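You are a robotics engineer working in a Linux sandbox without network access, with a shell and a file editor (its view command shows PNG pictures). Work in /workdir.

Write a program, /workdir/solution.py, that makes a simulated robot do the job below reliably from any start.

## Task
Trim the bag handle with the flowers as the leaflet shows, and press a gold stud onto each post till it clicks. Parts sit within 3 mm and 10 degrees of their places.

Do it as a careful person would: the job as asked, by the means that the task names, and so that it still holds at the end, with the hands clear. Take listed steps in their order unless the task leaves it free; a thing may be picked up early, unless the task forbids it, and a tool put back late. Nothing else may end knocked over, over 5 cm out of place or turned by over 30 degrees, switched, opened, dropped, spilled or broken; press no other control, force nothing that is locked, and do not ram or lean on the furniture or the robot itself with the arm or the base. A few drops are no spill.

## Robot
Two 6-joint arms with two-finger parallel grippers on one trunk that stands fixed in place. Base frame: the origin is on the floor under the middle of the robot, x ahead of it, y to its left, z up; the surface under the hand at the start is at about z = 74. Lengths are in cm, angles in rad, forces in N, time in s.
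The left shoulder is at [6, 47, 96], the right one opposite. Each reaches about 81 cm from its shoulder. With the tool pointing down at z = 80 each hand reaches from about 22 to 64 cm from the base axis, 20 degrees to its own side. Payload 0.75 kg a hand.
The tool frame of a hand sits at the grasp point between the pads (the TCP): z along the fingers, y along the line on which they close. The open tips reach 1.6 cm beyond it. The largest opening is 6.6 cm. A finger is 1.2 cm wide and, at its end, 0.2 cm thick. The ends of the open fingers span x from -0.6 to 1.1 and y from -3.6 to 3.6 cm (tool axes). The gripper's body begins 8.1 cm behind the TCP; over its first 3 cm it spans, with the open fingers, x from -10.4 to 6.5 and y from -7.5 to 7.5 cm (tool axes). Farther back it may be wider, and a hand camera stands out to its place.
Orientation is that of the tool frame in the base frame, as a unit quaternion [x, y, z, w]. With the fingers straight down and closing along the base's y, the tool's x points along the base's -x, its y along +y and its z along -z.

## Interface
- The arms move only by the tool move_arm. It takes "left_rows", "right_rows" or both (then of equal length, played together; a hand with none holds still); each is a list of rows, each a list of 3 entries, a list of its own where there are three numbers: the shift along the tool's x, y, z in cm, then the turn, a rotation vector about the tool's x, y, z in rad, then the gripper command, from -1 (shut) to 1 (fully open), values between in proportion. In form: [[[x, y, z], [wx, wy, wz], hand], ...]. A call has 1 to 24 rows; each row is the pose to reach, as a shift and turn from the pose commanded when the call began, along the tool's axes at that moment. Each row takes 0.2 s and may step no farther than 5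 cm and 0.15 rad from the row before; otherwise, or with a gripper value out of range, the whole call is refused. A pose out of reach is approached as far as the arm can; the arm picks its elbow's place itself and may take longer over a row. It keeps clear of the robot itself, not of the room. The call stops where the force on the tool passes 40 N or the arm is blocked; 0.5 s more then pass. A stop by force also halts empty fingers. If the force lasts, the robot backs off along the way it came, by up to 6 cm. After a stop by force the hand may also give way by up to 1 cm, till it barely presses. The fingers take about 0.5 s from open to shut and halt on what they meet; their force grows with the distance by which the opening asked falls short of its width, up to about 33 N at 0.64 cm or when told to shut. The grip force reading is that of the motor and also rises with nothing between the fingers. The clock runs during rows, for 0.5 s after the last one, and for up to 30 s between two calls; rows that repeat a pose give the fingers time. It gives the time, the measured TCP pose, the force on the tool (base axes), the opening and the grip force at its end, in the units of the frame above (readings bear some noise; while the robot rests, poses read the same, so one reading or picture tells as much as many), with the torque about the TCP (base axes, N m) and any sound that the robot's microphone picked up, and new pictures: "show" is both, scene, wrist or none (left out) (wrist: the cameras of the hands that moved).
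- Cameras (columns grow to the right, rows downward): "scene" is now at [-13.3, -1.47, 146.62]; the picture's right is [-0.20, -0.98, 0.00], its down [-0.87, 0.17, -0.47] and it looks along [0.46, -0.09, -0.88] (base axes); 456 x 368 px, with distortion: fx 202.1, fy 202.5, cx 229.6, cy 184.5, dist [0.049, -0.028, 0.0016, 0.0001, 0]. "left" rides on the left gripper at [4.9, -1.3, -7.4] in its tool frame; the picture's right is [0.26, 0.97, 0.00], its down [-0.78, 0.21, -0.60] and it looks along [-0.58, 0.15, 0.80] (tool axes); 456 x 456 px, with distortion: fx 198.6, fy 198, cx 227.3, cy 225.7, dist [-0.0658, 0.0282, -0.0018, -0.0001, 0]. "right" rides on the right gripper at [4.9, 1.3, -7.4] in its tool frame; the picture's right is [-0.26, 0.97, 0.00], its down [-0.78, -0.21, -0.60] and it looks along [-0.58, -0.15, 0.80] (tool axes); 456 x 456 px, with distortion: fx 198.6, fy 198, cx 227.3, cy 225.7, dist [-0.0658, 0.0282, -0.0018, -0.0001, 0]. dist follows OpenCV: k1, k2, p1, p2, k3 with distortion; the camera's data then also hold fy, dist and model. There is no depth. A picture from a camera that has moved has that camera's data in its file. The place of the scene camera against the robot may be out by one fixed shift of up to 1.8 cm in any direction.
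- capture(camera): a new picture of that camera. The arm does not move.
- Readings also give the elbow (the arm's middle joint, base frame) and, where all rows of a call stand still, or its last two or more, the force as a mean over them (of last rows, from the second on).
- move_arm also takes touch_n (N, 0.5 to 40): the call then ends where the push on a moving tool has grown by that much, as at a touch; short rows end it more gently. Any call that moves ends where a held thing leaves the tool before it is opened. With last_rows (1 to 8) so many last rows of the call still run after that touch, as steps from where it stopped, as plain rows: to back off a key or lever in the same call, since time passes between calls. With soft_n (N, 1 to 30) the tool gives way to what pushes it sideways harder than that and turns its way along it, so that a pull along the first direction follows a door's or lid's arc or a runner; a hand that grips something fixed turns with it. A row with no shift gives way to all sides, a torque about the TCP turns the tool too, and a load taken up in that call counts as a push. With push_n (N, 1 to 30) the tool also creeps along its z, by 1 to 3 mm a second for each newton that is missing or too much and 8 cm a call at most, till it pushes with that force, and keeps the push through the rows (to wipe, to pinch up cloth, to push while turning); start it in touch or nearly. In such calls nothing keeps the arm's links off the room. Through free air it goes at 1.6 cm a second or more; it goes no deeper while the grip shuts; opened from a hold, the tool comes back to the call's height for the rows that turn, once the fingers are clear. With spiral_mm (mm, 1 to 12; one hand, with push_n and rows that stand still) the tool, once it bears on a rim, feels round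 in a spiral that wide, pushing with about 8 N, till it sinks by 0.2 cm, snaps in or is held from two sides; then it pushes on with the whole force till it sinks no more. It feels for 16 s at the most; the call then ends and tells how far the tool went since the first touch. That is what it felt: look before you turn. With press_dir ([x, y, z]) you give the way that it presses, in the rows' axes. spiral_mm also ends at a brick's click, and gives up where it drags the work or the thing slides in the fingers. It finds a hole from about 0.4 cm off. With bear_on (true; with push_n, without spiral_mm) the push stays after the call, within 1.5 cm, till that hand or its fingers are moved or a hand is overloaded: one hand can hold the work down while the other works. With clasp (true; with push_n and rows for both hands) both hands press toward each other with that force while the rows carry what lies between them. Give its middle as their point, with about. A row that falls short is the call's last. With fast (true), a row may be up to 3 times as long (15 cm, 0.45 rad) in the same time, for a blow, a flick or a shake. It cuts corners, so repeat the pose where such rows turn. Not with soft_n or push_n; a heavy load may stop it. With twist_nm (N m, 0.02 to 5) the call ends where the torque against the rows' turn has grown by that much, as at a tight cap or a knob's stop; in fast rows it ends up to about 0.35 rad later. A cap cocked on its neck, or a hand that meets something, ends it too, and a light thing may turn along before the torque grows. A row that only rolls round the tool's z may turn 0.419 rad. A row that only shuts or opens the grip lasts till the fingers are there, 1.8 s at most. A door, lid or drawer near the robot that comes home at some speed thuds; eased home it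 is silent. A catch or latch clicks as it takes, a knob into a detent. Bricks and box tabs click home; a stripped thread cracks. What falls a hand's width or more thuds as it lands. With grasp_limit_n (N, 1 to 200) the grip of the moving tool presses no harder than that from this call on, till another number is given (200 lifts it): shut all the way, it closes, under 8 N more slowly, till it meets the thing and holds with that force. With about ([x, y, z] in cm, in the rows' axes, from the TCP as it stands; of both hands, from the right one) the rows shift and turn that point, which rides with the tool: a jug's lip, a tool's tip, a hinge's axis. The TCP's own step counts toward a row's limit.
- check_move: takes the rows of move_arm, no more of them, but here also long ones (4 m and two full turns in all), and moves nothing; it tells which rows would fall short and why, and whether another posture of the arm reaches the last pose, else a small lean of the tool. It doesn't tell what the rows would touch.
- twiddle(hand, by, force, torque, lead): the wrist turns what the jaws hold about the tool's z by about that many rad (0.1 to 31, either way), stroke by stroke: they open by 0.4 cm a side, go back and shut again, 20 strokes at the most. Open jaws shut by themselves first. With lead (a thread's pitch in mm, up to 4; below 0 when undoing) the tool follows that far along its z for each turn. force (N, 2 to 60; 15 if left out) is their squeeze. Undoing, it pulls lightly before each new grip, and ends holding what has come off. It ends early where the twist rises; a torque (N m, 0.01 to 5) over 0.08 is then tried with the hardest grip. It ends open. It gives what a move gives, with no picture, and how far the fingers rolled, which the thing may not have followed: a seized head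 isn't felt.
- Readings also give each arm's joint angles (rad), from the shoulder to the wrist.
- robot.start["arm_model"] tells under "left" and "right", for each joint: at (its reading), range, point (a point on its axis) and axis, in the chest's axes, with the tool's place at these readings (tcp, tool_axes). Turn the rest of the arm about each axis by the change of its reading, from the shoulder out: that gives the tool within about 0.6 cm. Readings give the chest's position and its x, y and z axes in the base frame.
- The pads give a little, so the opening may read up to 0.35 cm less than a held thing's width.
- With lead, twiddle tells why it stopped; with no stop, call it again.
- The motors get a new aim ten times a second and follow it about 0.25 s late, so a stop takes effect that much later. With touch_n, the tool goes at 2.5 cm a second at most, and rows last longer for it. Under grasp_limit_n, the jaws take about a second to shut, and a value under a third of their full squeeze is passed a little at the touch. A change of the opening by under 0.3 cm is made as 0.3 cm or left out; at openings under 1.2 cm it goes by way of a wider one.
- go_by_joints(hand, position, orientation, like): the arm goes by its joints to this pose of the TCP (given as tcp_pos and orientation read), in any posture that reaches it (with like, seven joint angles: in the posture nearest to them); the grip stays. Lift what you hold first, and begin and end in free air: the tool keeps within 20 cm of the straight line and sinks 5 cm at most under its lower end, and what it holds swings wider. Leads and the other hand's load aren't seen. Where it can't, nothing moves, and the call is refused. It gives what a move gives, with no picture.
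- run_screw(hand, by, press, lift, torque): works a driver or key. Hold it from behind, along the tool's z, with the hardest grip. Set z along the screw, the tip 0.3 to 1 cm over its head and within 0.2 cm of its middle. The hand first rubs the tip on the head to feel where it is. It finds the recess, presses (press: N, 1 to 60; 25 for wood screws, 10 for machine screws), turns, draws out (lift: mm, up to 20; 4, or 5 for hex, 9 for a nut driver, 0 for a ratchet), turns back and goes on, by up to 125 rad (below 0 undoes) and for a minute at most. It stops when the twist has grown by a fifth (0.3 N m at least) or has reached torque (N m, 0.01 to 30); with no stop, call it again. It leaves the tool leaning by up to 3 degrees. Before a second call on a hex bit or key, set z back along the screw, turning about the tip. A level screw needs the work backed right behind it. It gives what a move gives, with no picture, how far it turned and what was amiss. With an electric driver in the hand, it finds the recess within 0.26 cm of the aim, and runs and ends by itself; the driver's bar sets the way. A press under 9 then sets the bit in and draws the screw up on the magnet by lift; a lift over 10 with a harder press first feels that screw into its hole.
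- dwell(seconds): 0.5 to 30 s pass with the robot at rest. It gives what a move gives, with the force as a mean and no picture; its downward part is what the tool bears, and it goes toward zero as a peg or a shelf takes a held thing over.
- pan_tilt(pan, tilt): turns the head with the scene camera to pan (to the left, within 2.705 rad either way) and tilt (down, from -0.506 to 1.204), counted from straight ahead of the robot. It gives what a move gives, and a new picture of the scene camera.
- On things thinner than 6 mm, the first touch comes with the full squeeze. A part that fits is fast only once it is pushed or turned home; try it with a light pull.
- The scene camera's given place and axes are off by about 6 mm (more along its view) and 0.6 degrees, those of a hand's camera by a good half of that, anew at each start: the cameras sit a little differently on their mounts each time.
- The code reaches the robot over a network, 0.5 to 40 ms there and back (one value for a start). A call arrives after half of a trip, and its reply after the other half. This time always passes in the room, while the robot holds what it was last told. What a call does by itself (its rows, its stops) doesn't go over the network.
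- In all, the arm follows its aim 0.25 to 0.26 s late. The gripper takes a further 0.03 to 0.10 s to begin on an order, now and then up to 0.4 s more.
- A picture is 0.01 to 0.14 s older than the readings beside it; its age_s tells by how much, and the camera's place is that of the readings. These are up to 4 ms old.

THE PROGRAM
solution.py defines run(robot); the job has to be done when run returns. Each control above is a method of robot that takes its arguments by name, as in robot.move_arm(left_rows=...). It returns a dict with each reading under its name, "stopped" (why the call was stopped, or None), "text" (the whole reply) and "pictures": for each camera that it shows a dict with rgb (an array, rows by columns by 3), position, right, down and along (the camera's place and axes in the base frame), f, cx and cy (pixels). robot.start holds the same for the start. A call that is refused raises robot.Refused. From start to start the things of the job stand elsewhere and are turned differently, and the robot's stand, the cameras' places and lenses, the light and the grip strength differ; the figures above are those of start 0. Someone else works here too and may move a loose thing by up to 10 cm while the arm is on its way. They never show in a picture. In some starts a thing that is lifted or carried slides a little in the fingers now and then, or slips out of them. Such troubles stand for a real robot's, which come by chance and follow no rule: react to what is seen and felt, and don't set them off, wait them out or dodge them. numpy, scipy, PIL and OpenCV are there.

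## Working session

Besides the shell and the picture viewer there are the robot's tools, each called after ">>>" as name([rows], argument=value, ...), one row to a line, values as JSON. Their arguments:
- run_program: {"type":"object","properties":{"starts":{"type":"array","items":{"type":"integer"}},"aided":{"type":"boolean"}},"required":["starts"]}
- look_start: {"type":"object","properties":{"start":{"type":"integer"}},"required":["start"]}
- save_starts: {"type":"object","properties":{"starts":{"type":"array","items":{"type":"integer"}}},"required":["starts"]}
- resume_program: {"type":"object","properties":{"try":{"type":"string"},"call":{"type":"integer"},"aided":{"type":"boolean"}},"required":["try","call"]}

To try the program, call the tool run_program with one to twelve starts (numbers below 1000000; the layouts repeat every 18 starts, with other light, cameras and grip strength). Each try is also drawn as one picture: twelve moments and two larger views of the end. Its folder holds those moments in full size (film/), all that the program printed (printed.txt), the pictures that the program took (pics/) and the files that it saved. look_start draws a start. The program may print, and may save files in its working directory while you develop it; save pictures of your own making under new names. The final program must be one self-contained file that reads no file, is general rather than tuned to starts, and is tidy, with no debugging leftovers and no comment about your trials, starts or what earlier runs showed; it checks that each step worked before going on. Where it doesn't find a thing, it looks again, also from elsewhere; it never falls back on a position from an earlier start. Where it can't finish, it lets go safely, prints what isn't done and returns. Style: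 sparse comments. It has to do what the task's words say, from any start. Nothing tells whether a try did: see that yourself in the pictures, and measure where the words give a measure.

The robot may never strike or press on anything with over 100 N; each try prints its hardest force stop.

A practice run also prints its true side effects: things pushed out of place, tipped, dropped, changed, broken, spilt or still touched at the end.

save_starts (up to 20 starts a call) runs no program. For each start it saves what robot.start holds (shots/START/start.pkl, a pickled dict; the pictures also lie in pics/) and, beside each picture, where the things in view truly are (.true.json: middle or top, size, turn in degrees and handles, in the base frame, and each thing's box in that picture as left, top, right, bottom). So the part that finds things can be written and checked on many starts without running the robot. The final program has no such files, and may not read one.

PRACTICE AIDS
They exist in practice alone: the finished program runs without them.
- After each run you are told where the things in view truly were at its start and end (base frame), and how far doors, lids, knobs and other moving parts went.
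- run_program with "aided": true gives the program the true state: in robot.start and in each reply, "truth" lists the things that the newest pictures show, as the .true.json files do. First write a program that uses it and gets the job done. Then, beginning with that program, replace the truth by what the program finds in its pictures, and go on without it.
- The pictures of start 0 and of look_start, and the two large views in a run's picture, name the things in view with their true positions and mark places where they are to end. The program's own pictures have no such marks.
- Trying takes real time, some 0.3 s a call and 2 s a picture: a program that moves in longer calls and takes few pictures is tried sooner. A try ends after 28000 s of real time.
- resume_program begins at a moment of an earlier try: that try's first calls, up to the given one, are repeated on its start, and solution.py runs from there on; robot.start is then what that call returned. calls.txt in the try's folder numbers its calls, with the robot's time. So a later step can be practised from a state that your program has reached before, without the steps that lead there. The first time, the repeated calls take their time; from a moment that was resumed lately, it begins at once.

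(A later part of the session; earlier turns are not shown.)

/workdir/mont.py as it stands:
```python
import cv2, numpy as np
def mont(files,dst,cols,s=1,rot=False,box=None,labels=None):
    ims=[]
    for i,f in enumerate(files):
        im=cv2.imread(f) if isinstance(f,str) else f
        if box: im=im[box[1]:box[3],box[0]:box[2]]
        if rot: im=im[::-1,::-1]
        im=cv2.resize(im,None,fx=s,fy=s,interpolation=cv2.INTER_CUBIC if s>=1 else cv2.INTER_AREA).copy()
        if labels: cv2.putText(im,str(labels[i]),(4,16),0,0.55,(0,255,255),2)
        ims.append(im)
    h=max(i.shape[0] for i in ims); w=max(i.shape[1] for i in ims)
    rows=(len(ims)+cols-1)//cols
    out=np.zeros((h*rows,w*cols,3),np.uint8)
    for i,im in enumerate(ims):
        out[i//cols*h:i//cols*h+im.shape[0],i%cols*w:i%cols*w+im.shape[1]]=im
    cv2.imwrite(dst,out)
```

View /workdir/v/a.png

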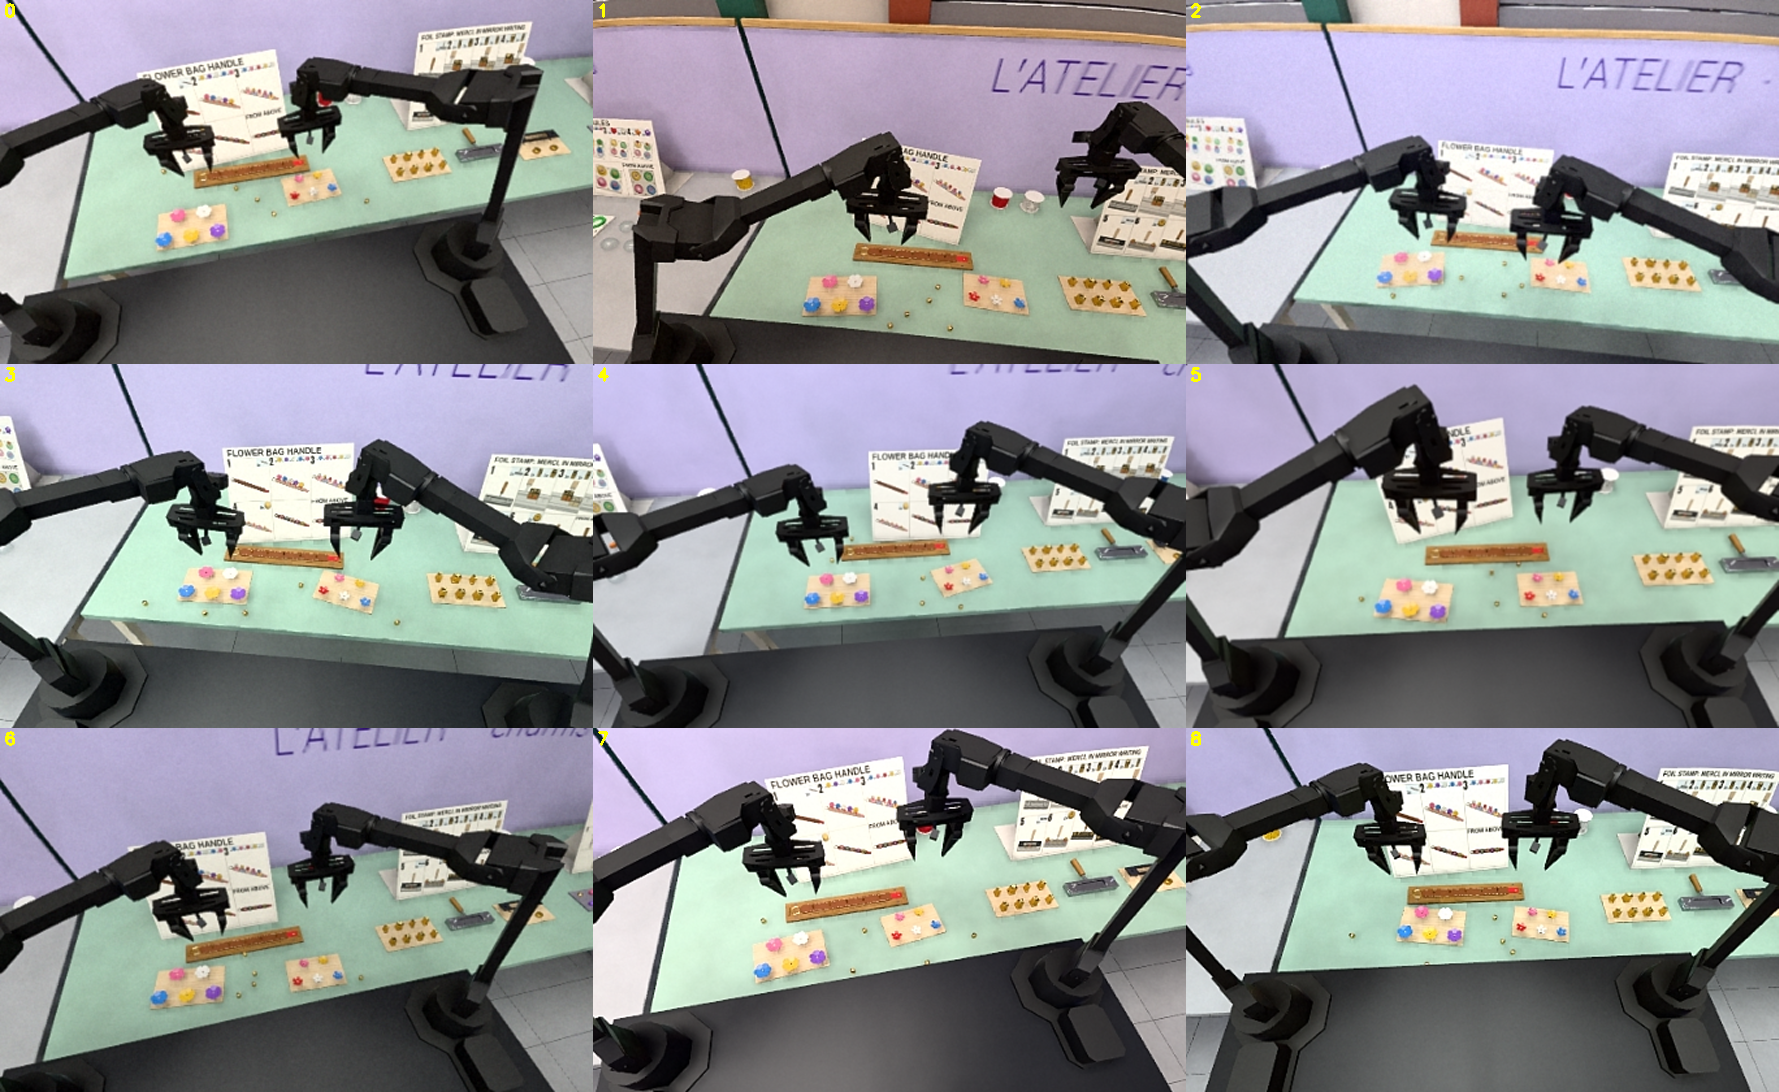

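View /workdir/v/b.png

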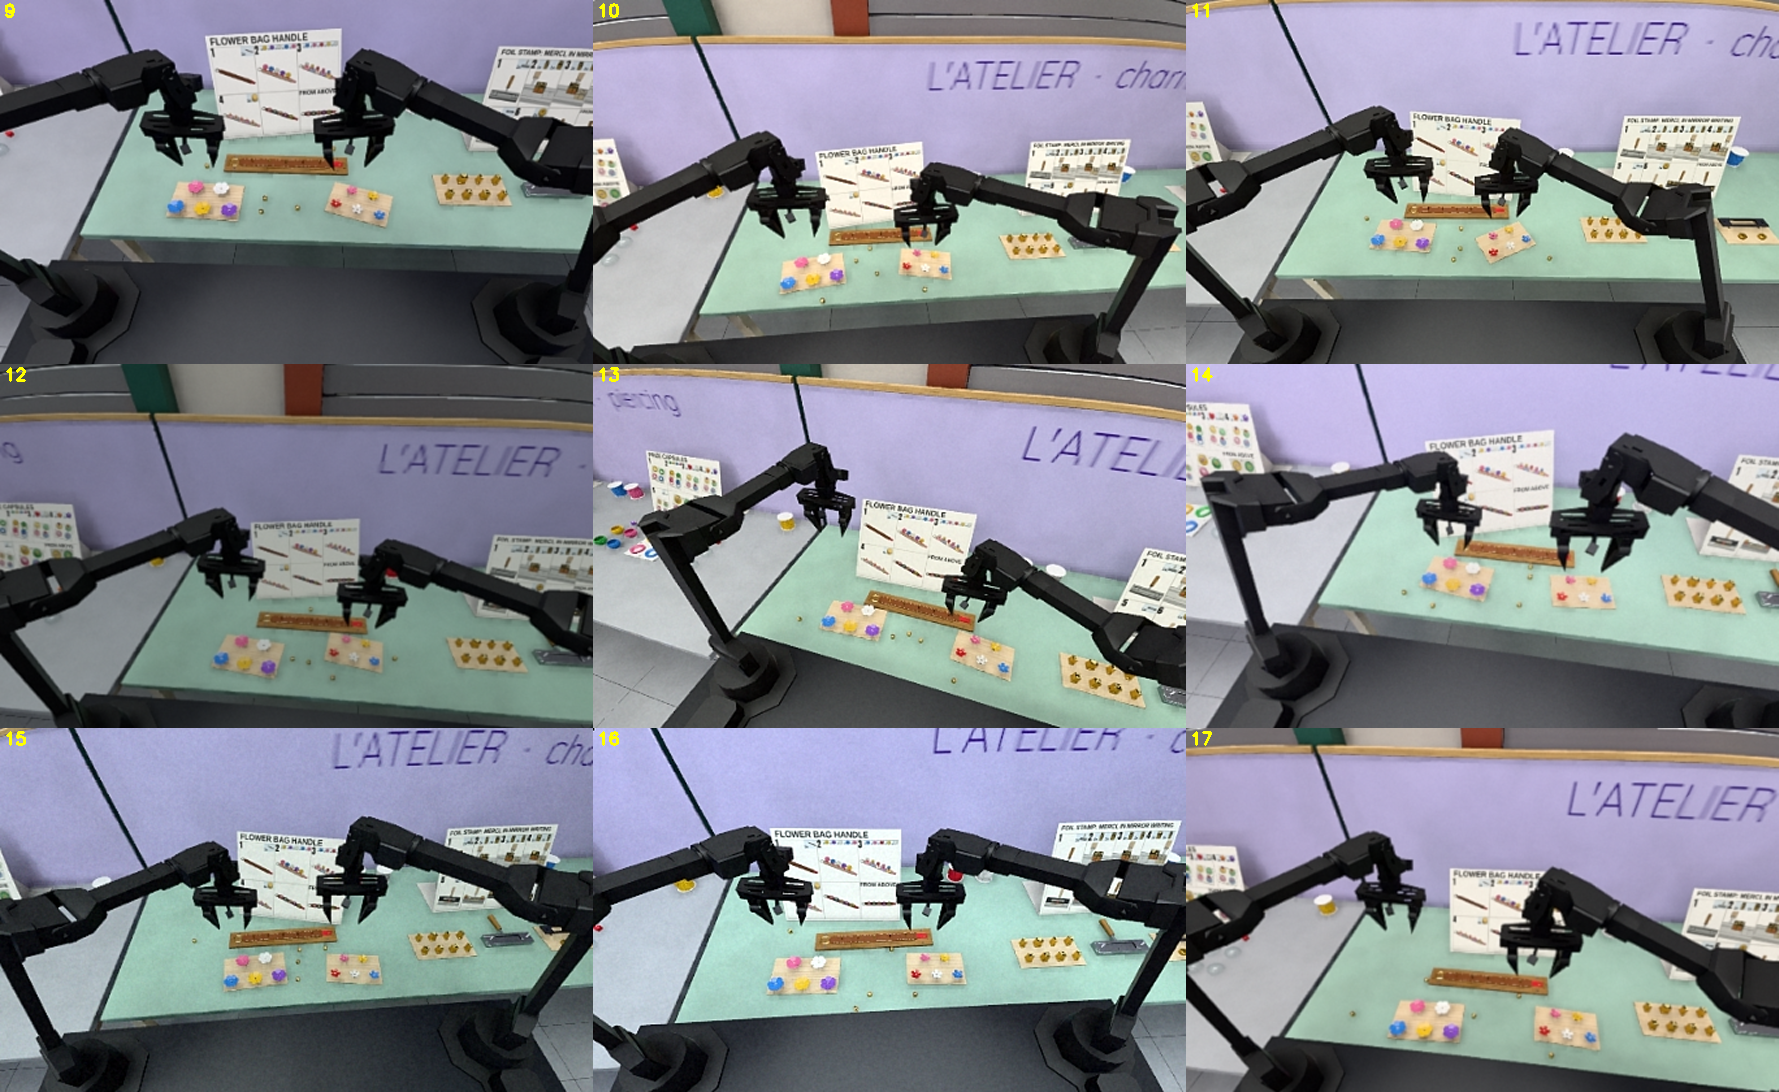

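```bash
cd /workdir; python3 -c "
from mont import *
mont([f'shots/{i}/pics/000_left.png' for i in range(18)],'v/a.png',6,0.72,rot=True,labels=range(18))
mont([f'shots/{i}/pics/000_right.png' for i in range(18)],'v/b.png',6,0.72,rot=True,labels=range(18))
import json,pickle
for i in range(18):
    t=json.load(open(f'shots/{i}/pics/000_scene.true.json'))['things']
    d=pickle.load(open(f'shots/{i}/start.pkl','rb'))
    print(i,d['left_tcp_pos'],d['right_tcp_pos'], d['chest position'], d['pictures']['left']['f'],d['pictures']['right']['f'],d['pictures']['scene']['position'])
    for n in ['large flower','small flower','press stud']:
        print('  ',n[:5],' '.join('(%.1f,%.1f,%d)'%(x['centre'][0],x['centre'][1],x['yaw']) for x in t if x['name']==n), set(x['centre'][2] for x in t if x['name']==n))
    print('  ',[(x['name'],x['centre'],x['yaw']) for x in t if x['name'] not in ['large flower','small flower','press stud']])
"
```

```text
0 [38.68, 15.52, 95.57] [38.83, -15.0, 95.59] [0.02, 0.0, 96.0] 198.6 198.6 [-13.3   -1.47 146.62]
   large (39.5,27.3,-39) (31.6,31.3,-90) (39.5,19.3,-22) (31.4,15.3,-56) (31.5,23.3,-73) {75.8}
   small (40.3,-17.3,-69) (47.2,-20.2,-18) (39.9,-10.8,-86) (46.7,-13.6,-35) (40.8,-23.9,-52) {75.8}
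   press (34.9,-2.8,52) (33.7,-34.1,134) (41.7,1.9,91) (60.6,32.9,-60) (47.9,8.4,30) {74.7}
   [('small peg board', [43.6, -17.1, 75.0], -86.0)]
1 [28.53, 4.18, 106.69] [44.12, -40.05, 106.9] [0.0, -0.01, 95.99] 198.6 198.6 [-11.29   0.98 148.69]
   large (35.5,22.6,-33) (27.1,25.7,-84) (36.4,14.6,-16) (28.9,9.8,-50) (28.0,17.7,-67) {75.8}
   small (34.4,-28.9,-76) (40.8,-32.6,-25) (34.7,-22.4,-93) (41.2,-26.0,-42) (34.0,-35.5,-59) {75.8}
   press (32.6,-8.9,-154) (37.8,-11.6,28) (24.4,-14.7,167) (23.5,2.2,-49) (27.5,-2.3,72) {74.7}
   [('letter e stamp', [43.6, -53.7, 76.0], -90.0)]
2 [31.0, 16.92, 106.03] [27.85, -7.45, 105.27] [0.01, 0.01, 96.01] 198.6 198.6 [-11.04   0.81 149.03]
   large (47.8,35.8,-30) (39.3,38.5,-81) (49.0,27.9,-13) (41.8,22.7,-47) (40.5,30.6,-64) {75.8}
   small (43.6,-18.4,-75) (50.2,-21.8,-24) (43.8,-11.8,-92) (50.4,-15.3,-41) (43.4,-24.9,-58) {75.8}
   press (41.0,-6.0,-38) (33.5,34.1,-9) (36.9,-0.4,-110) (42.2,14.0,-170) (49.4,0.0,-7) {74.7}
   [('large peg board', [44.5, 31.2, 75.0], -81.0)]
3 [34.24, 24.01, 100.92] [34.53, -7.19, 103.05] [-0.01, 0.0, 96.01] 198.6 198.6 [-12.14   0.87 147.65]
   large (48.7,36.3,-37) (40.6,40.1,-88) (48.9,28.3,-20) (41.1,24.1,-54) (40.8,32.1,-71) {75.8}
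   small (43.3,-8.8,-88) (48.9,-13.6,-37) (44.9,-2.4,-105) (50.5,-7.2,-54) (41.6,-15.2,-71) {75.8}
   press (35.7,51.8,16) (34.9,20.8,18) (47.2,5.0,19) (36.0,-24.3,-42) (33.7,32.8,-49) {74.7}
   [('large peg board', [44.8, 32.2, 75.0], -88.0)]
4 [32.97, 12.63, 99.67] [36.64, -20.0, 104.19] [-0.0, 0.01, 96.0] 198.6 198.6 [-12.33  -0.86 147.43]
   large (46.3,17.2,-40) (38.4,21.4,-91) (46.1,9.2,-23) (38.1,5.4,-57) (38.2,13.4,-74) {75.8}
   small (41.4,-30.8,-59) (48.6,-32.3,-8) (39.7,-24.4,-76) (47.0,-25.9,-25) (43.0,-37.2,-42) {75.8}
   press (45.0,-16.4,78) (66.8,8.6,178) (56.1,15.9,-34) (34.4,-14.6,-158) (32.1,-27.0,38) {74.7}
   [('large peg board', [42.2, 13.3, 75.0], -91.0)]
5 [27.85, 7.7, 108.21] [37.42, -18.48, 100.69] [-0.0, -0.01, 96.0] 198.6 198.6 [-12.79  -0.32 146.93]
   large (37.0,22.9,-48) (29.7,28.1,-99) (35.9,15.0,-31) (27.4,12.3,-65) (28.5,20.2,-82) {75.8}
   small (31.5,-21.6,-73) (38.2,-24.8,-22) (31.5,-15.0,-90) (38.1,-18.3,-39) (31.5,-28.2,-56) {75.8}
   press (25.5,-18.7,-41) (33.4,35.5,-82) (29.9,-5.2,2) (41.5,-4.2,-94) (44.4,-13.2,62) {74.7}
   [('small peg board', [34.8, -21.5, 75.0], -90.0)]
6 [33.89, 9.78, 99.97] [36.84, -19.58, 101.41] [0.0, -0.0, 95.99] 198.6 198.6 [-12.57  -2.01 147.4 ]
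   large (40.9,24.8,-46) (33.4,29.8,-97) (39.9,16.9,-29) (31.4,13.9,-63) (32.4,21.8,-80) {75.8}
   small (28.9,-18.9,-76) (35.3,-22.6,-25) (29.3,-12.3,-93) (35.7,-16.0,-42) (28.5,-25.5,-59) {75.8}
   press (36.2,0.7,-49) (26.6,-32.9,-140) (32.1,1.5,95) (29.4,6.6,16) (44.7,2.8,84) {74.7}
   [('small peg board', [32.2, -19.0, 75.0], -93.0)]
7 [33.4, 11.39, 101.05] [36.58, -20.02, 103.5] [0.01, 0.0, 96.0] 198.6 198.6 [-13.46  -1.35 146.46]
   large (36.8,25.8,-34) (28.5,29.0,-85) (37.6,17.8,-17) (30.0,13.1,-51) (29.2,21.0,-68) {75.8}
   small (33.9,-18.4,-66) (40.9,-20.8,-15) (33.0,-11.9,-83) (40.1,-14.3,-32) (34.8,-24.9,-49) {75.8}
   press (29.2,-36.2,-168) (37.7,-2.2,51) (22.5,-19.2,-7) (24.0,3.3,-126) {74.7}
   [('large peg board', [33.2, 21.4, 75.0], -85.0), ('small peg board', [37.2, -17.9, 75.0], -83.0)]
8 [38.05, 17.0, 98.12] [32.4, -14.0, 104.0] [-0.01, 0.01, 96.0] 198.6 198.6 [-13.75  -0.46 146.15]
   large (41.0,17.0,-47) (33.6,22.1,-98) (40.0,9.1,-30) (31.5,6.2,-64) (32.6,14.2,-81) {75.8}
   small (32.3,-22.3,-84) (38.2,-26.8,-33) (33.5,-15.8,-101) (39.4,-20.3,-50) (31.0,-28.8,-67) {75.8}
   press (25.1,-12.3,109) (33.8,39.2,19) (38.6,-7.6,-106) (29.1,-9.4,-6) {74.7}
   [('large peg board', [36.5, 13.6, 75.0], -98.0), ('bag handle', [49.5, 2.0, 75.9], -90.0)]
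9 [33.86, 24.46, 101.37] [34.16, -8.61, 101.29] [0.01, 0.01, 96.0] 198.6 198.6 [-12.6    0.26 147.12]
   large (47.7,34.6,-41) (39.9,38.9,-92) (47.4,26.6,-24) (39.2,22.9,-58) (39.6,30.9,-75) {75.8}
   small (40.9,-15.5,-90) (46.3,-20.5,-39) (42.8,-9.2,-107) (48.2,-14.2,-56) (38.9,-21.8,-73) {75.8}
   press (67.5,-9.1,-33) (39.9,13.5,175) (57.9,33.3,-177) (45.0,12.8,-147) (41.6,2.6,-87) {74.7}
   [('large peg board', [43.6, 30.7, 75.0], -92.0)]
10 [31.2, 16.62, 107.54] [32.65, -13.21, 100.41] [-0.01, -0.01, 96.0] 198.6 198.6 [-11.22  -0.75 148.75]
   large (47.1,26.1,-32) (38.6,29.1,-83) (48.1,18.2,-15) (40.7,13.2,-49) (39.6,21.1,-66) {75.8}
   small (41.6,-18.1,-84) (47.5,-22.6,-33) (42.8,-11.7,-101) (48.8,-16.1,-50) (40.4,-24.6,-67) {75.8}
   press (33.6,-16.7,-157) (31.8,17.3,-67) (41.2,-0.8,-142) (47.4,6.7,178) {74.7}
   [('small peg board', [44.8, -18.7, 75.0], -101.0), ('large peg board', [43.6, 21.7, 75.0], -83.0)]
11 [36.56, 20.25, 103.55] [34.99, -4.23, 99.88] [-0.01, 0.01, 96.0] 198.6 198.6 [-1.1700e+01 -8.0000e-02  1.4809e+02]
   large (51.5,34.2,-44) (43.8,38.9,-95) (50.8,26.2,-27) (42.5,22.9,-61) (43.2,30.9,-78) {75.8}
   small (41.8,-8.2,-46) (49.2,-8.0,5) (38.8,-2.3,-63) (46.2,-2.2,-12) (44.9,-14.0,-29) {75.8}
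   press (37.4,-21.6,-51) (41.2,9.5,94) (36.5,11.5,151) {74.7}
   [('small peg board', [44.7, -6.6, 75.0], -63.0), ('large peg board', [47.2, 30.6, 75.0], -95.0), ('bag handle', [59.5, 12.0, 75.9], -90.0)]
12 [35.97, 21.18, 104.67] [33.35, -11.36, 100.86] [0.01, -0.0, 96.0] 198.6 198.6 [-10.95   0.74 149.16]
   large (42.9,25.8,-46) (35.4,30.8,-97) (41.9,17.9,-29) (33.4,14.9,-63) (34.4,22.9,-80) {75.8}
   small (39.6,-12.7,-83) (45.6,-17.0,-32) (40.7,-6.2,-100) (46.7,-10.6,-49) (38.5,-19.2,-66) {75.8}
   press (37.9,7.6,148) (61.3,2.7,-112) (37.1,2.1,-98) (41.0,-26.3,19) (32.1,-5.7,-147) {74.7}
   [('small peg board', [42.8, -13.2, 75.0], -100.0)]
13 [44.89, 39.67, 106.43] [35.06, -2.38, 95.41] [0.01, 0.0, 95.98] 198.6 198.6 [-11.85   2.84 148.46]
   large (41.9,37.2,-35) (33.7,40.7,-86) (42.5,29.2,-18) (34.7,24.7,-52) (34.2,32.7,-69) {75.8}
   small (34.8,-11.9,-79) (41.1,-15.8,-28) (35.4,-5.4,-96) (41.7,-9.3,-45) (34.2,-18.5,-62) {75.8}
   press (38.0,12.5,100) (25.9,-4.8,-147) (32.3,51.7,-179) (36.7,8.0,-91) (35.3,17.5,131) {74.7}
   [('small peg board', [38.1, -12.2, 75.0], -96.0)]
14 [40.4, 17.7, 95.53] [26.85, -10.63, 106.52] [0.02, 0.0, 96.01] 198.6 198.6 [-12.34   1.25 147.47]
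   large (50.6,22.6,-47) (43.2,27.7,-98) (49.5,14.7,-30) (41.0,11.9,-64) (42.1,19.8,-81) {75.8}
   small (42.8,-20.7,-68) (49.8,-23.3,-17) (42.2,-14.1,-85) (49.1,-16.8,-34) (43.5,-27.3,-51) {75.8}
   press (37.7,34.6,67) (38.0,-1.6,-106) (49.6,-4.2,179) (34.1,24.5,-36) (53.7,-4.1,90) {74.7}
   [('large peg board', [46.1, 19.2, 75.0], -98.0)]
15 [38.8, 15.23, 98.05] [32.59, -13.54, 104.3] [-0.01, -0.01, 96.01] 198.6 198.6 [-12.06  -0.72 147.71]
   large (43.3,16.8,-35) (35.1,20.3,-86) (43.9,8.8,-18) (36.1,4.3,-52) (35.6,12.3,-69) {75.8}
   small (34.4,-21.6,-81) (40.6,-25.8,-30) (35.3,-15.1,-98) (41.5,-19.2,-47) (33.6,-28.2,-64) {75.8}
   press (47.6,-3.7,177) (34.7,-2.1,-88) (42.1,-2.7,-74) (47.6,-13.5,82) {74.7}
   [('large peg board', [39.6, 12.5, 75.0], -86.0), ('bag handle', [54.5, 2.0, 75.9], -90.0)]
16 [35.38, 22.17, 100.02] [33.4, -11.27, 98.97] [-0.0, 0.0, 96.01] 198.6 198.6 [-12.26  -0.46 147.48]
   large (40.1,28.3,-42) (32.3,32.6,-93) (39.7,20.3,-25) (31.6,16.7,-59) (31.9,24.7,-76) {75.8}
   small (32.8,-17.6,-77) (39.3,-21.3,-26) (33.2,-11.0,-94) (39.7,-14.7,-43) (32.5,-24.2,-60) {75.8}
   press (23.0,8.1,67) (26.6,-10.1,-71) (54.9,32.0,-93) (44.6,-3.9,46) (27.6,3.9,-21) {74.7}
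   [('large peg board', [35.9, 24.5, 75.0], -93.0)]
17 [39.72, 28.41, 105.14] [28.34, -5.28, 106.01] [0.01, -0.01, 96.0] 198.6 198.6 [-11.33   1.13 148.66]
   large (35.6,28.0,-37) (27.4,31.7,-88) (35.9,20.1,-20) (28.0,15.7,-54) (27.7,23.7,-71) {75.8}
   small (31.2,-18.4,-76) (37.7,-21.9,-25) (31.4,-11.8,-93) (38.0,-15.4,-42) (30.9,-25.0,-59) {75.8}
   press (31.4,47.9,138) (24.6,-13.7,-62) (47.5,28.5,-129) (44.2,-4.0,-129) (34.9,9.9,-158) {74.7}
   [('large peg board', [31.7, 23.9, 75.0], -88.0)]
```

View /workdir/v/a.png

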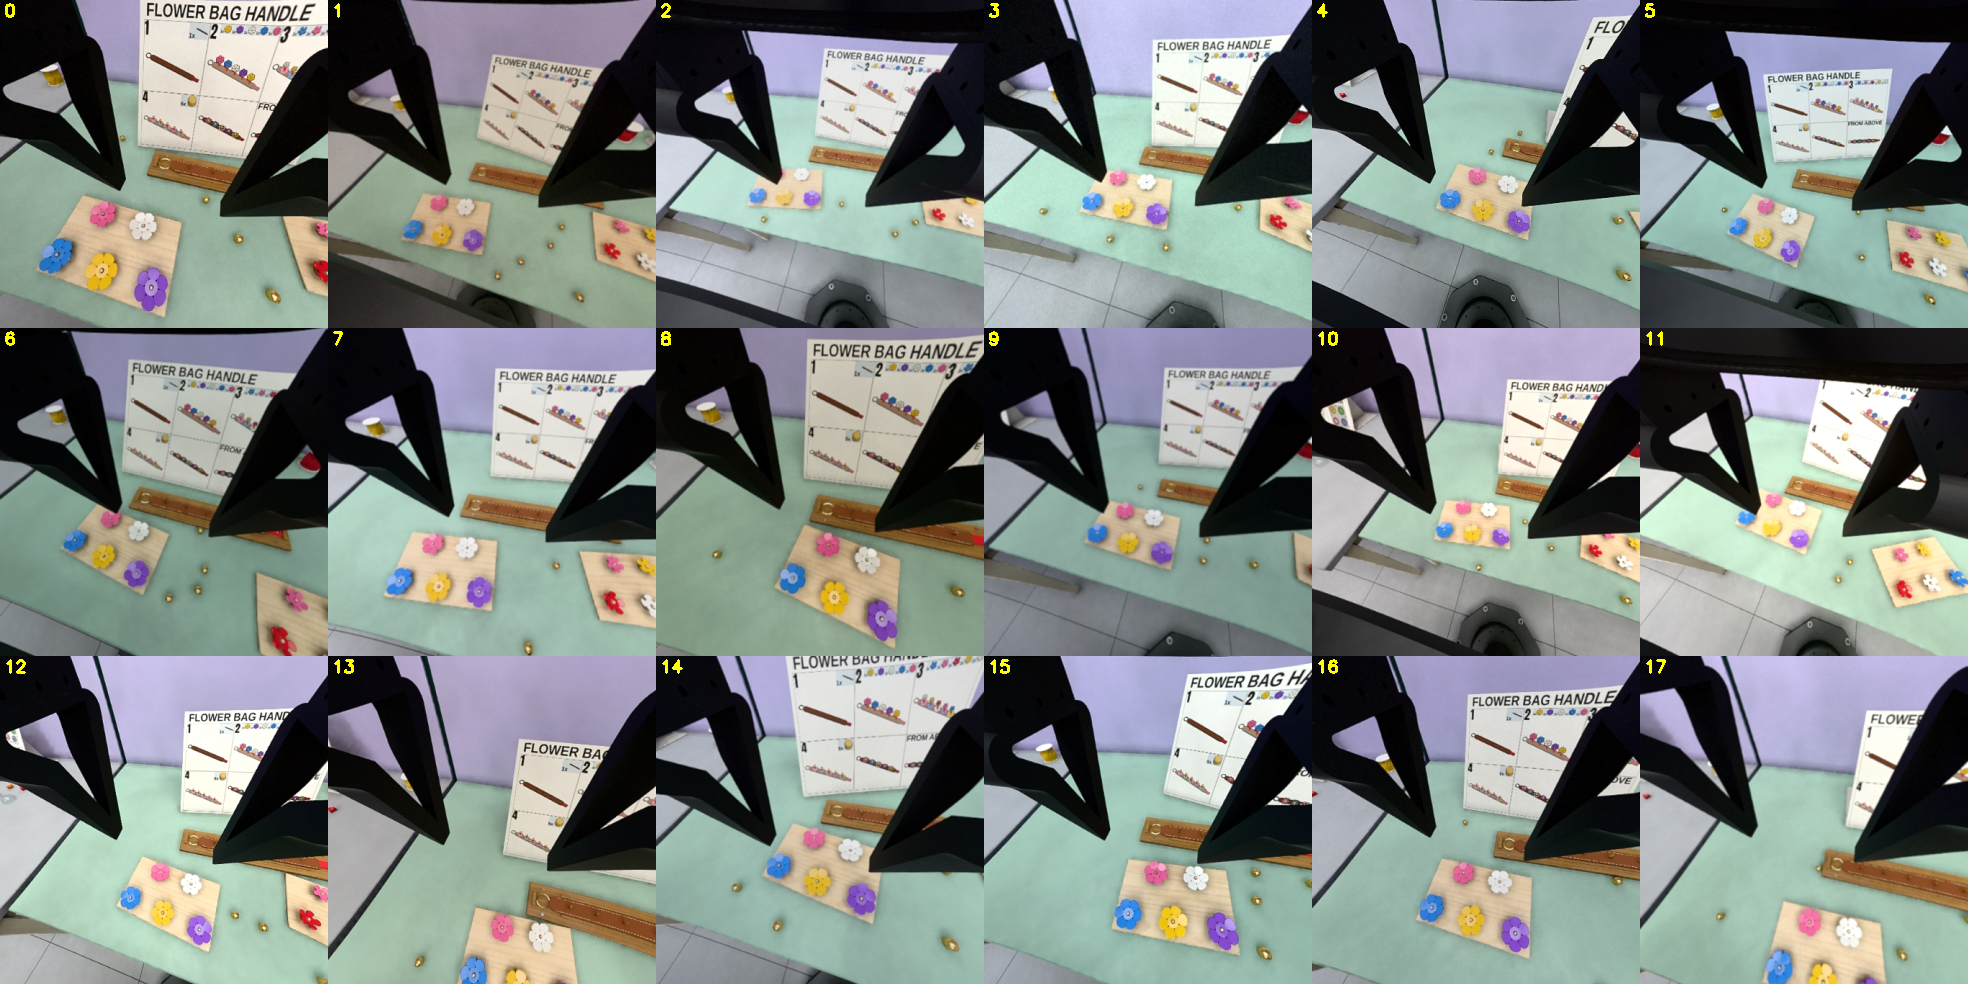

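```bash
cd /workdir; python3 -c "
import json,pickle
seen={}
for i in range(18):
    o={}
    for c in ['scene','left','right']:
        for x in json.load(open(f'shots/{i}/pics/000_{c}.true.json'))['things']:
            seen.setdefault(x['name'],x)
            if x['name'] not in ['large flower','small flower']: o[(x['name'],tuple(x['centre']))]=x['yaw']
    print(i,[(k[0],k[1],v) for k,v in o.items() if k[0] not in('press stud','large peg board','small peg board')], sum(k[0]=='press stud' for k in o))
for k,v in seen.items(): print(v)
"
```

```text
0 [] 5
1 [('letter e stamp', (43.6, -53.7, 76.0), -90.0)] 5
2 [] 5
3 [] 5
4 [] 5
5 [] 5
6 [] 5
7 [] 4
8 [('bag handle', (49.5, 2.0, 75.9), -90.0)] 4
9 [] 5
10 [] 4
11 [('bag handle', (59.5, 12.0, 75.9), -90.0)] 3
12 [] 5
13 [] 5
14 [] 5
15 [('bag handle', (54.5, 2.0, 75.9), -90.0)] 4
16 [] 5
17 [] 5
{'name': 'large flower', 'centre': [39.5, 27.3, 75.8], 'size': [5.0, 4.6, 0.8], 'yaw': -39.0, 'tilt': 0, 'foot_top_z': [75.4, 76.2], 'box': [130, 160, 143, 171]}
{'name': 'small flower', 'centre': [40.3, -17.3, 75.8], 'size': [3.3, 3.4, 0.7], 'yaw': -69.0, 'tilt': 0, 'foot_top_z': [75.4, 76.1], 'box': [237, 144, 245, 150]}
{'name': 'press stud', 'centre': [34.9, -2.8, 74.7], 'size': [1.5, 1.5, 1.4], 'yaw': 52.0, 'tilt': 0, 'foot_top_z': [74.0, 75.4]}
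{'name': 'small peg board', 'centre': [43.6, -17.1, 75.0], 'size': [18.8, 12.2, 2.0], 'yaw': -86.0, 'tilt': 0, 'foot_top_z': [74.0, 76.0], 'box': [216, 130, 263, 159]}
{'name': 'letter e stamp', 'centre': [43.6, -53.7, 76.0], 'size': [1.2, 2.4, 2.9], 'yaw': -90.0, 'tilt': 0, 'foot_top_z': [74.6, 77.5], 'box': [365, 213, 373, 220]}
{'name': 'large peg board', 'centre': [44.5, 31.2, 75.0], 'size': [21.6, 13.6, 2.0], 'yaw': -81.0, 'tilt': 0, 'foot_top_z': [74.0, 76.0], 'box': [146, 194, 199, 221]}
{'name': 'bag handle', 'centre': [49.5, 2.0, 75.9], 'size': [37.5, 3.6, 1.9], 'yaw': -90.0, 'tilt': 0, 'foot_top_z': [74.9, 76.8], 'box': [175, 122, 256, 130]}
```

>>> look_start(start=8)

```text
time: 0.0
left_tcp_pos: [38.05, 17.0, 98.12]
left_orientation: [0.003, 1.0, 0.005, -0.005]
left_wrist_force: [-0.2, 0.1, -0.3]
left_moment: [0.02, 0.01, -0.01]
left_opening: 6.6
left_gripper_force: 0.0
left_joint angles: [0.752, 0.302, 0.0, 1.429, 0.0, 1.426, 0.747]
left_elbow: [16.7, 37.0, 122.9]
right_tcp_pos: [32.4, -14.0, 104.0]
right_orientation: [-0.002, 1.0, -0.006, -0.005]
right_wrist_force: [-0.2, 0.5, 0.5]
right_moment: [-0.02, -0.04, 0.0]
right_opening: 6.6
right_gripper_force: 0.1
right_joint angles: [0.897, 0.229, 0.0, 1.34, 0.0, 1.588, 0.892]
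right_elbow: [13.81, -37.2, 123.9]
chest position: [-0.01, 0.01, 96.0]
chest axes: [[1.0, -0.0004, 0.0], [0.0004, 1.0, 0.0], [0.0, 0.0, 1.0]]
head pan, tilt: [-0.068, 1.147]
pictures: runs/002_start8/pics/000_scene.png, runs/002_start8/pics/000_right.png, runs/002_start8/pics/000_left.png
```

View /workdir/runs/002_start8/pics/000_scene.png

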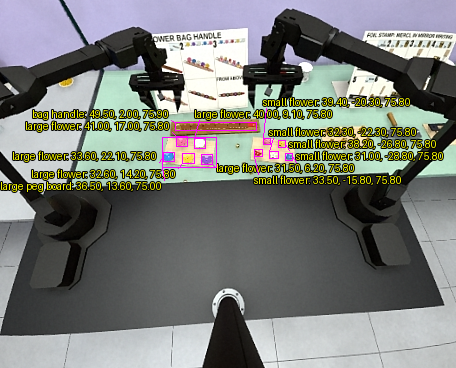

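```bash
cd /workdir; cat > solution.py <<'E'
import numpy as np, pickle
from scipy.spatial.transform import Rotation as Rot

DOWN = Rot.from_quat([0, 1, 0, 0])
LOG = []

class Arm:
    def __init__(s, robot, name):
        s.robot, s.name = robot, name
        s.r = robot.start
        s.p = np.array(s.r[name + '_tcp_pos']); s.R = Rot.from_quat(s.r[name + '_orientation']); s.g = 1.0
    def move(s, p=None, R=None, g=None, step=3.0, hold=0, **kw):
        p = s.p if p is None else np.array(p, float); R = s.R if R is None else R; g = s.g if g is None else g
        d = s.R.inv().apply(p - s.p); w = (s.R.inv() * R).as_rotvec()
        n = int(max(1, np.ceil(np.linalg.norm(d) / step), np.ceil(np.linalg.norm(w) / 0.13)))
        rows = [[list(d * k / n), list(w * k / n), g] for k in list(range(1, n + 1)) + [n] * hold]
        s.r = s.robot.move_arm(**{s.name + '_rows': rows}, **kw)
        s.p, s.R, s.g = p, R, g
        m = np.array(s.r[s.name + '_tcp_pos']); Rm = Rot.from_quat(s.r[s.name + '_orientation'])
        print(s.name, 'cmd', p.round(2), 'err', (m - p).round(2), np.degrees((Rm * R.inv()).as_rotvec()).round(2), s.r[s.name + '_wrist_force'], s.r['stopped'], s.r['time'])
        LOG.append(s.r)
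        return s.r

def run(robot):
    L, R = Arm(robot, 'left'), Arm(robot, 'right')
    R.move([30, -38, 104], DOWN)
    L.move([30, 38, 104], DOWN, show='scene')
    print(L.r['text'])
    L.move([40, 4, 98], DOWN, show='wrist')
    for y in (10, 2, -6):
        L.move([52, y, 92], Rot.from_euler('y', -0.35) * DOWN, show='wrist')
    L.move([49.5, 2, 88], DOWN, show='wrist')
    L.move([49.5, 2, 82], DOWN, show='wrist')
    L.move([49.5, 2, 79.5], DOWN, show='wrist')
    L.move([49.5, 2, 79.5], DOWN, g=-1, hold=3, show='wrist')
    L.move([49.5, 2, 84], DOWN, g=1)
    L.move([41, 17, 84], DOWN, show='wrist')
    L.move([41, 17, 79], DOWN, show='wrist')
    L.move([41, 17, 90], DOWN)
    L.move([30, 38, 104], DOWN)
    R.move([38.2, -26.8, 90], DOWN, show='wrist')
    R.move([38.2, -26.8, 79], DOWN, show='wrist')
    R.move([38.2, -26.8, 84], DOWN)
    R.move([38.6, -7.6, 84], DOWN, show='wrist')
    R.move([38.6, -7.6, 78], DOWN, show='wrist')
    R.move([38.6, -7.6, 84], DOWN)
    R.move([49.5, -6, 84], DOWN, show='wrist')
    R.move([49.5, -6, 79.5], DOWN, show='wrist')
    R.move([45, -6, 95], DOWN)
    pickle.dump(LOG, open('log.pkl', 'wb'))
E
```

```text
(no output)
```

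>>> run_program(starts=[8], aided=true)

```text
start 8: the program ran to its end; ended at 35 s after 24 calls; force stops 0; side effects: none; picture: runs/003_start8/film.png
truly, at the start (base frame, cm): large flower middle [41.0, 17.0, 75.8], turned -47.0 degrees; large flower middle [33.6, 22.1, 75.8], turned -98.0 degrees; large flower middle [40.0, 9.1, 75.8], turned -30.0 degrees; large flower middle [31.5, 6.2, 75.8], turned -64.0 degrees; large flower middle [32.6, 14.2, 75.8], turned -81.0 degrees; small flower middle [32.3, -22.3, 75.8], turned -84.0 degrees; small flower middle [38.2, -26.8, 75.8], turned -33.0 degrees; small flower middle [33.5, -15.8, 75.8], turned -101.0 degrees; small flower middle [39.4, -20.3, 75.8], turned -50.0 degrees; small flower middle [31.0, -28.8, 75.8], turned -67.0 degrees; press stud middle [25.1, -12.3, 74.7], turned 109.0 degrees; press stud middle [33.8, 39.2, 74.7], turned 19.0 degrees; press stud middle [38.6, -7.6, 74.7], turned -106.0 degrees; press stud middle [29.1, -9.4, 74.7], turned -6.0 degrees; large peg board middle [36.5, 13.6, 75.0], turned -98.0 degrees; bag handle middle [49.5, 2.0, 75.9], turned -90.0 degrees
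truly, at the end (base frame, cm): large flower middle [41.0, 17.0, 75.8], turned -47.0 degrees; large flower middle [33.6, 22.1, 75.8], turned -98.0 degrees; large flower middle [40.0, 9.1, 75.8], turned -30.0 degrees; large flower middle [31.5, 6.2, 75.8], turned -64.0 degrees; large flower middle [32.6, 14.2, 75.8], turned -81.0 degrees; small flower middle [32.3, -22.3, 75.8], turned -84.0 degrees; small flower middle [38.2, -26.8, 75.8], turned -33.0 degrees; small flower middle [33.5, -15.8, 75.8], turned -101.0 degrees; small flower middle [39.4, -20.3, 75.8], turned -50.0 degrees; small flower middle [31.0, -28.8, 75.8], turned -67.0 degrees; press stud middle [38.6, -7.6, 74.7], turned -106.0 degrees; bag handle middle [49.5, 2.0, 75.9], turned -90.0 degrees; small peg board middle [35.5, -22.9, 75.0], turned -101.0 degrees; large peg board middle [36.5, 13.6, 75.0], turned -98.0 degrees; leaflet middle [69.1, 7.6, 87.3], turned -86.0 degrees
, 0.6, 0.2]
right_moment: [-0.02, -0.07, -0.01]
right_opening: 6.6
right_gripper_force: 0.0
right_joint angles: [0.347, -0.332, 0.0, 1.984, 0.007, 1.485, 0.349]
right_elbow: [2.1, -48.39, 126.29]
left joints allow a turn about the tool's z of: [3.316, -2.618]
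chest position: [-0.01, 0.01, 96.0]
chest axes: [[1.0, 0.0, 0.0], [0.0, 1.0, 0.0], [0.0, 0.0, 1.0]]
head pan, tilt: [-0.068, 1.147]
left cmd [40.  4. 98.] err [-0.01  0.12  0.11] [ 0.23  0.   -0.11] [-3.4, 6.5, -1.6] None 7.5
left cmd [52. 10. 92.] err [ 0.    0.13 -0.86] [0.75 0.94 0.37] [5.3, -4.7, -0.8] None 9.0
left cmd [52.  2. 92.] err [-0.27  1.1  -0.24] [0.09 0.13 0.13] [-3.0, 2.4, 0.5] None 10.1
left cmd [52. -6. 92.] err [-0.2   9.04 -0.08] [-0.02  0.02  0.11] [-2.8, 2.9, 0.5] None 10.9
left cmd [49.5  2.  88. ] err [-0.13  9.13 -1.17] [0.69 0.46 0.57] [6.8, -6.6, -0.7] None 12.2
left cmd [49.5  2.  82. ] err [-0.15  9.06  0.65] [-0.34 -0.34  0.34] [0.3, -1.3, 0.6] None 13.1
left cmd [49.5  2.  79.5] err [0.   8.95 0.45] [-0.23 -0.34  0.23] [-0.5, -1.1, 1.7] None 13.8
left cmd [49.5  2.  79.5] err [-0.01  8.95  0.37] [-0.23 -0.23  0.23] [-2.9, 2.4, 0.5] None 15.6
left cmd [49.5  2.  84. ] err [-0.49  9.33 -1.84] [1.15 1.26 0.23] [0.6, -0.1, -1.9] None 16.5
left cmd [41. 17. 84.] err [-0.34  8.79 -0.65] [0.34 0.69 0.23] [3.5, -2.9, -0.7] None 18.2
left cmd [41. 17. 79.] err [0.   8.59 0.25] [-0.34 -0.34  0.23] [-0.4, -1.0, 1.4] None 19.1
left cmd [41. 17. 90.] err [-0.82  9.1  -1.05] [0.34 1.03 0.23] [0.0, -0.4, -2.3] None 20.5
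left cmd [ 30.  38. 104.] err [-0.37  9.16 -0.63] [-0.57  0.57  0.23] [-0.1, 0.0, -1.7] None 23.0
right cmd [ 38.2 -26.8  90. ] err [-0.2  -0.22  0.15] [ 0.34  0.23 -0.11] [-2.8, -1.7, -0.7] None 24.9
right cmd [ 38.2 -26.8  79. ] err [0.25 0.27 0.62] [ 0.57 -0.46 -0.23] [0.6, 0.0, 1.2] None 26.2
right cmd [ 38.2 -26.8  84. ] err [-0.29  0.02 -0.73] [-0.23  0.92 -0.11] [0.1, 0.4, -2.3] None 27.2
right cmd [38.6 -7.6 84. ] err [-0.06  0.07  0.22] [0.23 0.   0.  ] [-2.8, -3.9, -0.5] None 29.1
right cmd [38.6 -7.6 78. ] err [0.23 0.36 0.56] [ 0.46 -0.34 -0.11] [-0.2, 0.5, 1.9] None 30.0
right cmd [38.6 -7.6 84. ] err [-0.3  -0.24 -1.39] [-1.03  1.03 -0.11] [0.4, 0.9, -2.4] None 30.9
right cmd [49.5 -6.  84. ] err [-0.18  0.09  0.14] [ 0.11  0.11 -0.34] [-4.6, -3.7, 0.1] None 32.3
right cmd [49.5 -6.  79.5] err [-0.02  0.23  0.51] [ 0.23 -0.11 -0.23] [-1.6, -2.4, 1.3] None 33.2
right cmd [45. -6. 95.] err [ 0.19 -0.2  -1.91] [-1.03  1.26 -0.11] [0.6, -0.2, -1.8] None 34.9
```

```bash
cd /workdir; ls runs/003_start8 runs/003_start8/pics; cat runs/003_start8/calls.txt | cut -c1-200 | head -12; python3 -c "
import pickle
L=pickle.load(open('runs/003_start8/log.pkl','rb'))
for i in (4,5): print(L[i]['text']); print([k for k in L[i]])
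print(L[5]['truth'])
"
```

```text
runs/003_start8:
calls.txt
film
film.png
log.pkl
pics
printed.txt
solution.py

runs/003_start8/pics:
000_left.json
000_left.png
000_right.json
000_right.png
000_scene.json
000_scene.png
002_scene.json
002_scene.png
003_left.json
003_left.png
004_left.json
004_left.png
005_left.json
005_left.png
007_left.json
007_left.png
008_left.json
008_left.png
009_left.json
009_left.png
010_left.json
010_left.png
011_left.json
011_left.png
014_left.json
014_left.png
015_left.json
015_left.png
019_right.json
019_right.png
020_right.json
020_right.png
022_right.json
022_right.png
024_right.json
024_right.png
026_right.json
026_right.png
027_right.json
027_right.png
1 2.3 s move_arm
2 4.5 s move_arm
3 7.5 s move_arm
4 9.0 s move_arm
5 10.1 s move_arm
6 10.9 s move_arm
7 12.2 s move_arm
8 13.1 s move_arm
9 13.8 s move_arm
10 15.6 s move_arm
11 16.5 s move_arm
12 18.2 s move_arm
time: 10.1
left_tcp_pos: [51.73, 3.1, 91.76]
left_orientation: [-0.001, 0.985, 0.001, 0.173]
left_wrist_force: [-3.0, 2.4, 0.5]
left_moment: [-0.05, -0.07, -0.01]
left_opening: 6.6
left_gripper_force: 0.0
left_joint angles: [0.845, 1.075, 0.0, 0.311, -0.258, 1.524, 0.829]
left_elbow: [25.4, 25.09, 104.99]
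left hand out of reach, approached as far as the arm can: row 3 (row 3: the arm is stretched; short by 1.1 cm and 0.0 rad)
right_tcp_pos: [30.2, -38.08, 103.87]
right_orientation: [0.002, 1.0, 0.004, 0.0]
right_wrist_force: [2.3, 0.6, 0.1]
right_moment: [0.01, -0.11, -0.01]
right_opening: 6.6
right_gripper_force: 0.0
right_joint angles: [0.347, -0.332, 0.0, 1.986, 0.007, 1.487, 0.349]
right_elbow: [2.1, -48.39, 126.29]
left joints allow a turn about the tool's z of: [3.84, -2.269]
chest position: [-0.01, 0.01, 96.0]
chest axes: [[1.0, 0.0, 0.0], [0.0, 1.0, 0.0], [0.0, 0.0, 1.0]]
head pan, tilt: [-0.068, 1.147]
['stopped', 'text', 'time', 'left_tcp_pos', 'left_orientation', 'left_wrist_force', 'left_moment', 'left_opening', 'left_gripper_force', 'left_joint angles', 'left_elbow', 'left hand out of reach, approached as far as the arm can', 'right_tcp_pos', 'right_orientation', 'right_wrist_force', 'right_moment', 'right_opening', 'right_gripper_force', 'right_joint angles', 'right_elbow', "left joints allow a turn about the tool's z of", 'chest position', 'chest axes', 'head pan, tilt', 'truth', 'pictures']
time: 10.9
left_tcp_pos: [51.8, 3.04, 91.92]
left_orientation: [-0.001, 0.985, 0.0, 0.174]
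left_wrist_force: [-2.8, 2.9, 0.5]
left_moment: [-0.09, -0.11, 0.0]
left_opening: 6.6
left_gripper_force: 0.0
left_joint angles: [0.845, 1.082, 0.0, 0.291, -0.258, 1.531, 0.826]
left_elbow: [25.4, 25.11, 104.8]
left hand out of reach, approached as far as the arm can: row 1 (row 1: the arm is stretched; short by 2.6 cm and 0.0 rad)
right_tcp_pos: [30.2, -38.08, 103.87]
right_orientation: [0.002, 1.0, 0.004, 0.0]
right_wrist_force: [1.4, 0.6, 0.8]
right_moment: [-0.02, -0.07, -0.01]
right_opening: 6.6
right_gripper_force: 0.0
right_joint angles: [0.347, -0.332, 0.0, 1.986, 0.007, 1.487, 0.349]
right_elbow: [2.1, -48.39, 126.29]
left joints allow a turn about the tool's z of: [3.84, -2.269]
chest position: [-0.01, 0.01, 96.0]
chest axes: [[1.0, 0.0, 0.0], [0.0, 1.0, 0.0], [0.0, 0.0, 1.0]]
head pan, tilt: [-0.068, 1.147]
['stopped', 'text', 'time', 'left_tcp_pos', 'left_orientation', 'left_wrist_force', 'left_moment', 'left_opening', 'left_gripper_force', 'left_joint angles', 'left_elbow', 'left hand out of reach, approached as far as the arm can', 'right_tcp_pos', 'right_orientation', 'right_wrist_force', 'right_moment', 'right_opening', 'right_gripper_force', 'right_joint angles', 'right_elbow', "left joints allow a turn about the tool's z of", 'chest position', 'chest axes', 'head pan, tilt', 'truth', 'pictures']
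[{'name': 'large flower', 'centre': [41.0, 17.0, 75.8], 'size': [5.0, 4.6, 0.8], 'yaw': -47.0, 'tilt': 0, 'foot_top_z': [75.4, 76.2]}, {'name': 'large flower', 'centre': [33.6, 22.1, 75.8], 'size': [5.0, 4.6, 0.8], 'yaw': -98.0, 'tilt': 0, 'foot_top_z': [75.4, 76.2]}, {'name': 'large flower', 'centre': [40.0, 9.1, 75.8], 'size': [5.0, 4.6, 0.8], 'yaw': -30.0, 'tilt': 0, 'foot_top_z': [75.4, 76.2]}, {'name': 'large flower', 'centre': [31.5, 6.2, 75.8], 'size': [5.0, 4.6, 0.8], 'yaw': -64.0, 'tilt': 0, 'foot_top_z': [75.4, 76.2]}, {'name': 'large flower', 'centre': [32.6, 14.2, 75.8], 'size': [5.0, 4.6, 0.8], 'yaw': -81.0, 'tilt': 0, 'foot_top_z': [75.4, 76.2]}, {'name': 'small flower', 'centre': [32.3, -22.3, 75.8], 'size': [3.3, 3.4, 0.7], 'yaw': -84.0, 'tilt': 0, 'foot_top_z': [75.4, 76.1]}, {'name': 'small flower', 'centre': [38.2, -26.8, 75.8], 'size': [3.3, 3.4, 0.7], 'yaw': -33.0, 'tilt': 0, 'foot_top_z': [75.4, 76.1]}, {'name': 'small flower', 'centre': [33.5, -15.8, 75.8], 'size': [3.3, 3.4, 0.7], 'yaw': -101.0, 'tilt': 0, 'foot_top_z': [75.4, 76.1]}, {'name': 'small flower', 'centre': [39.4, -20.3, 75.8], 'size': [3.3, 3.4, 0.7], 'yaw': -50.0, 'tilt': 0, 'foot_top_z': [75.4, 76.1]}, {'name': 'small flower', 'centre': [31.0, -28.8, 75.8], 'size': [3.3, 3.4, 0.7], 'yaw': -67.0, 'tilt': 0, 'foot_top_z': [75.4, 76.1]}, {'name': 'press stud', 'centre': [25.1, -12.3, 74.7], 'size': [1.5, 1.5, 1.4], 'yaw': 109.0, 'tilt': 0, 'foot_top_z': [74.0, 75.4]}, {'name': 'press stud', 'centre': [38.6, -7.6, 74.7], 'size': [1.5, 1.5, 1.4], 'yaw': -106.0, 'tilt': 0, 'foot_top_z': [74.0, 75.4]}, {'name': 'press stud', 'centre': [29.1, -9.4, 74.7], 'size': [1.5, 1.5, 1.4], 'yaw': -6.0, 'tilt': 0, 'foot_top_z': [74.0, 75.4]}, {'name': 'bag handle', 'centre': [49.5, 2.0, 75.9], 'size':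 [37.5, 3.6, 1.9], 'yaw': -90.0, 'tilt': 0, 'foot_top_z': [74.9, 76.8]}, {'name': 'leaflet', 'centre': [69.1, 7.6, 87.3], 'size': [42.0, 19.3, 26.5], 'yaw': -86.0, 'tilt': 0, 'foot_top_z': [74.0, 100.5]}, {'name': 'large peg board', 'centre': [36.5, 13.6, 75.0], 'size': [21.6, 13.6, 2.0], 'yaw': -98.0, 'tilt': 0, 'foot_top_z': [74.0, 76.0]}]
```

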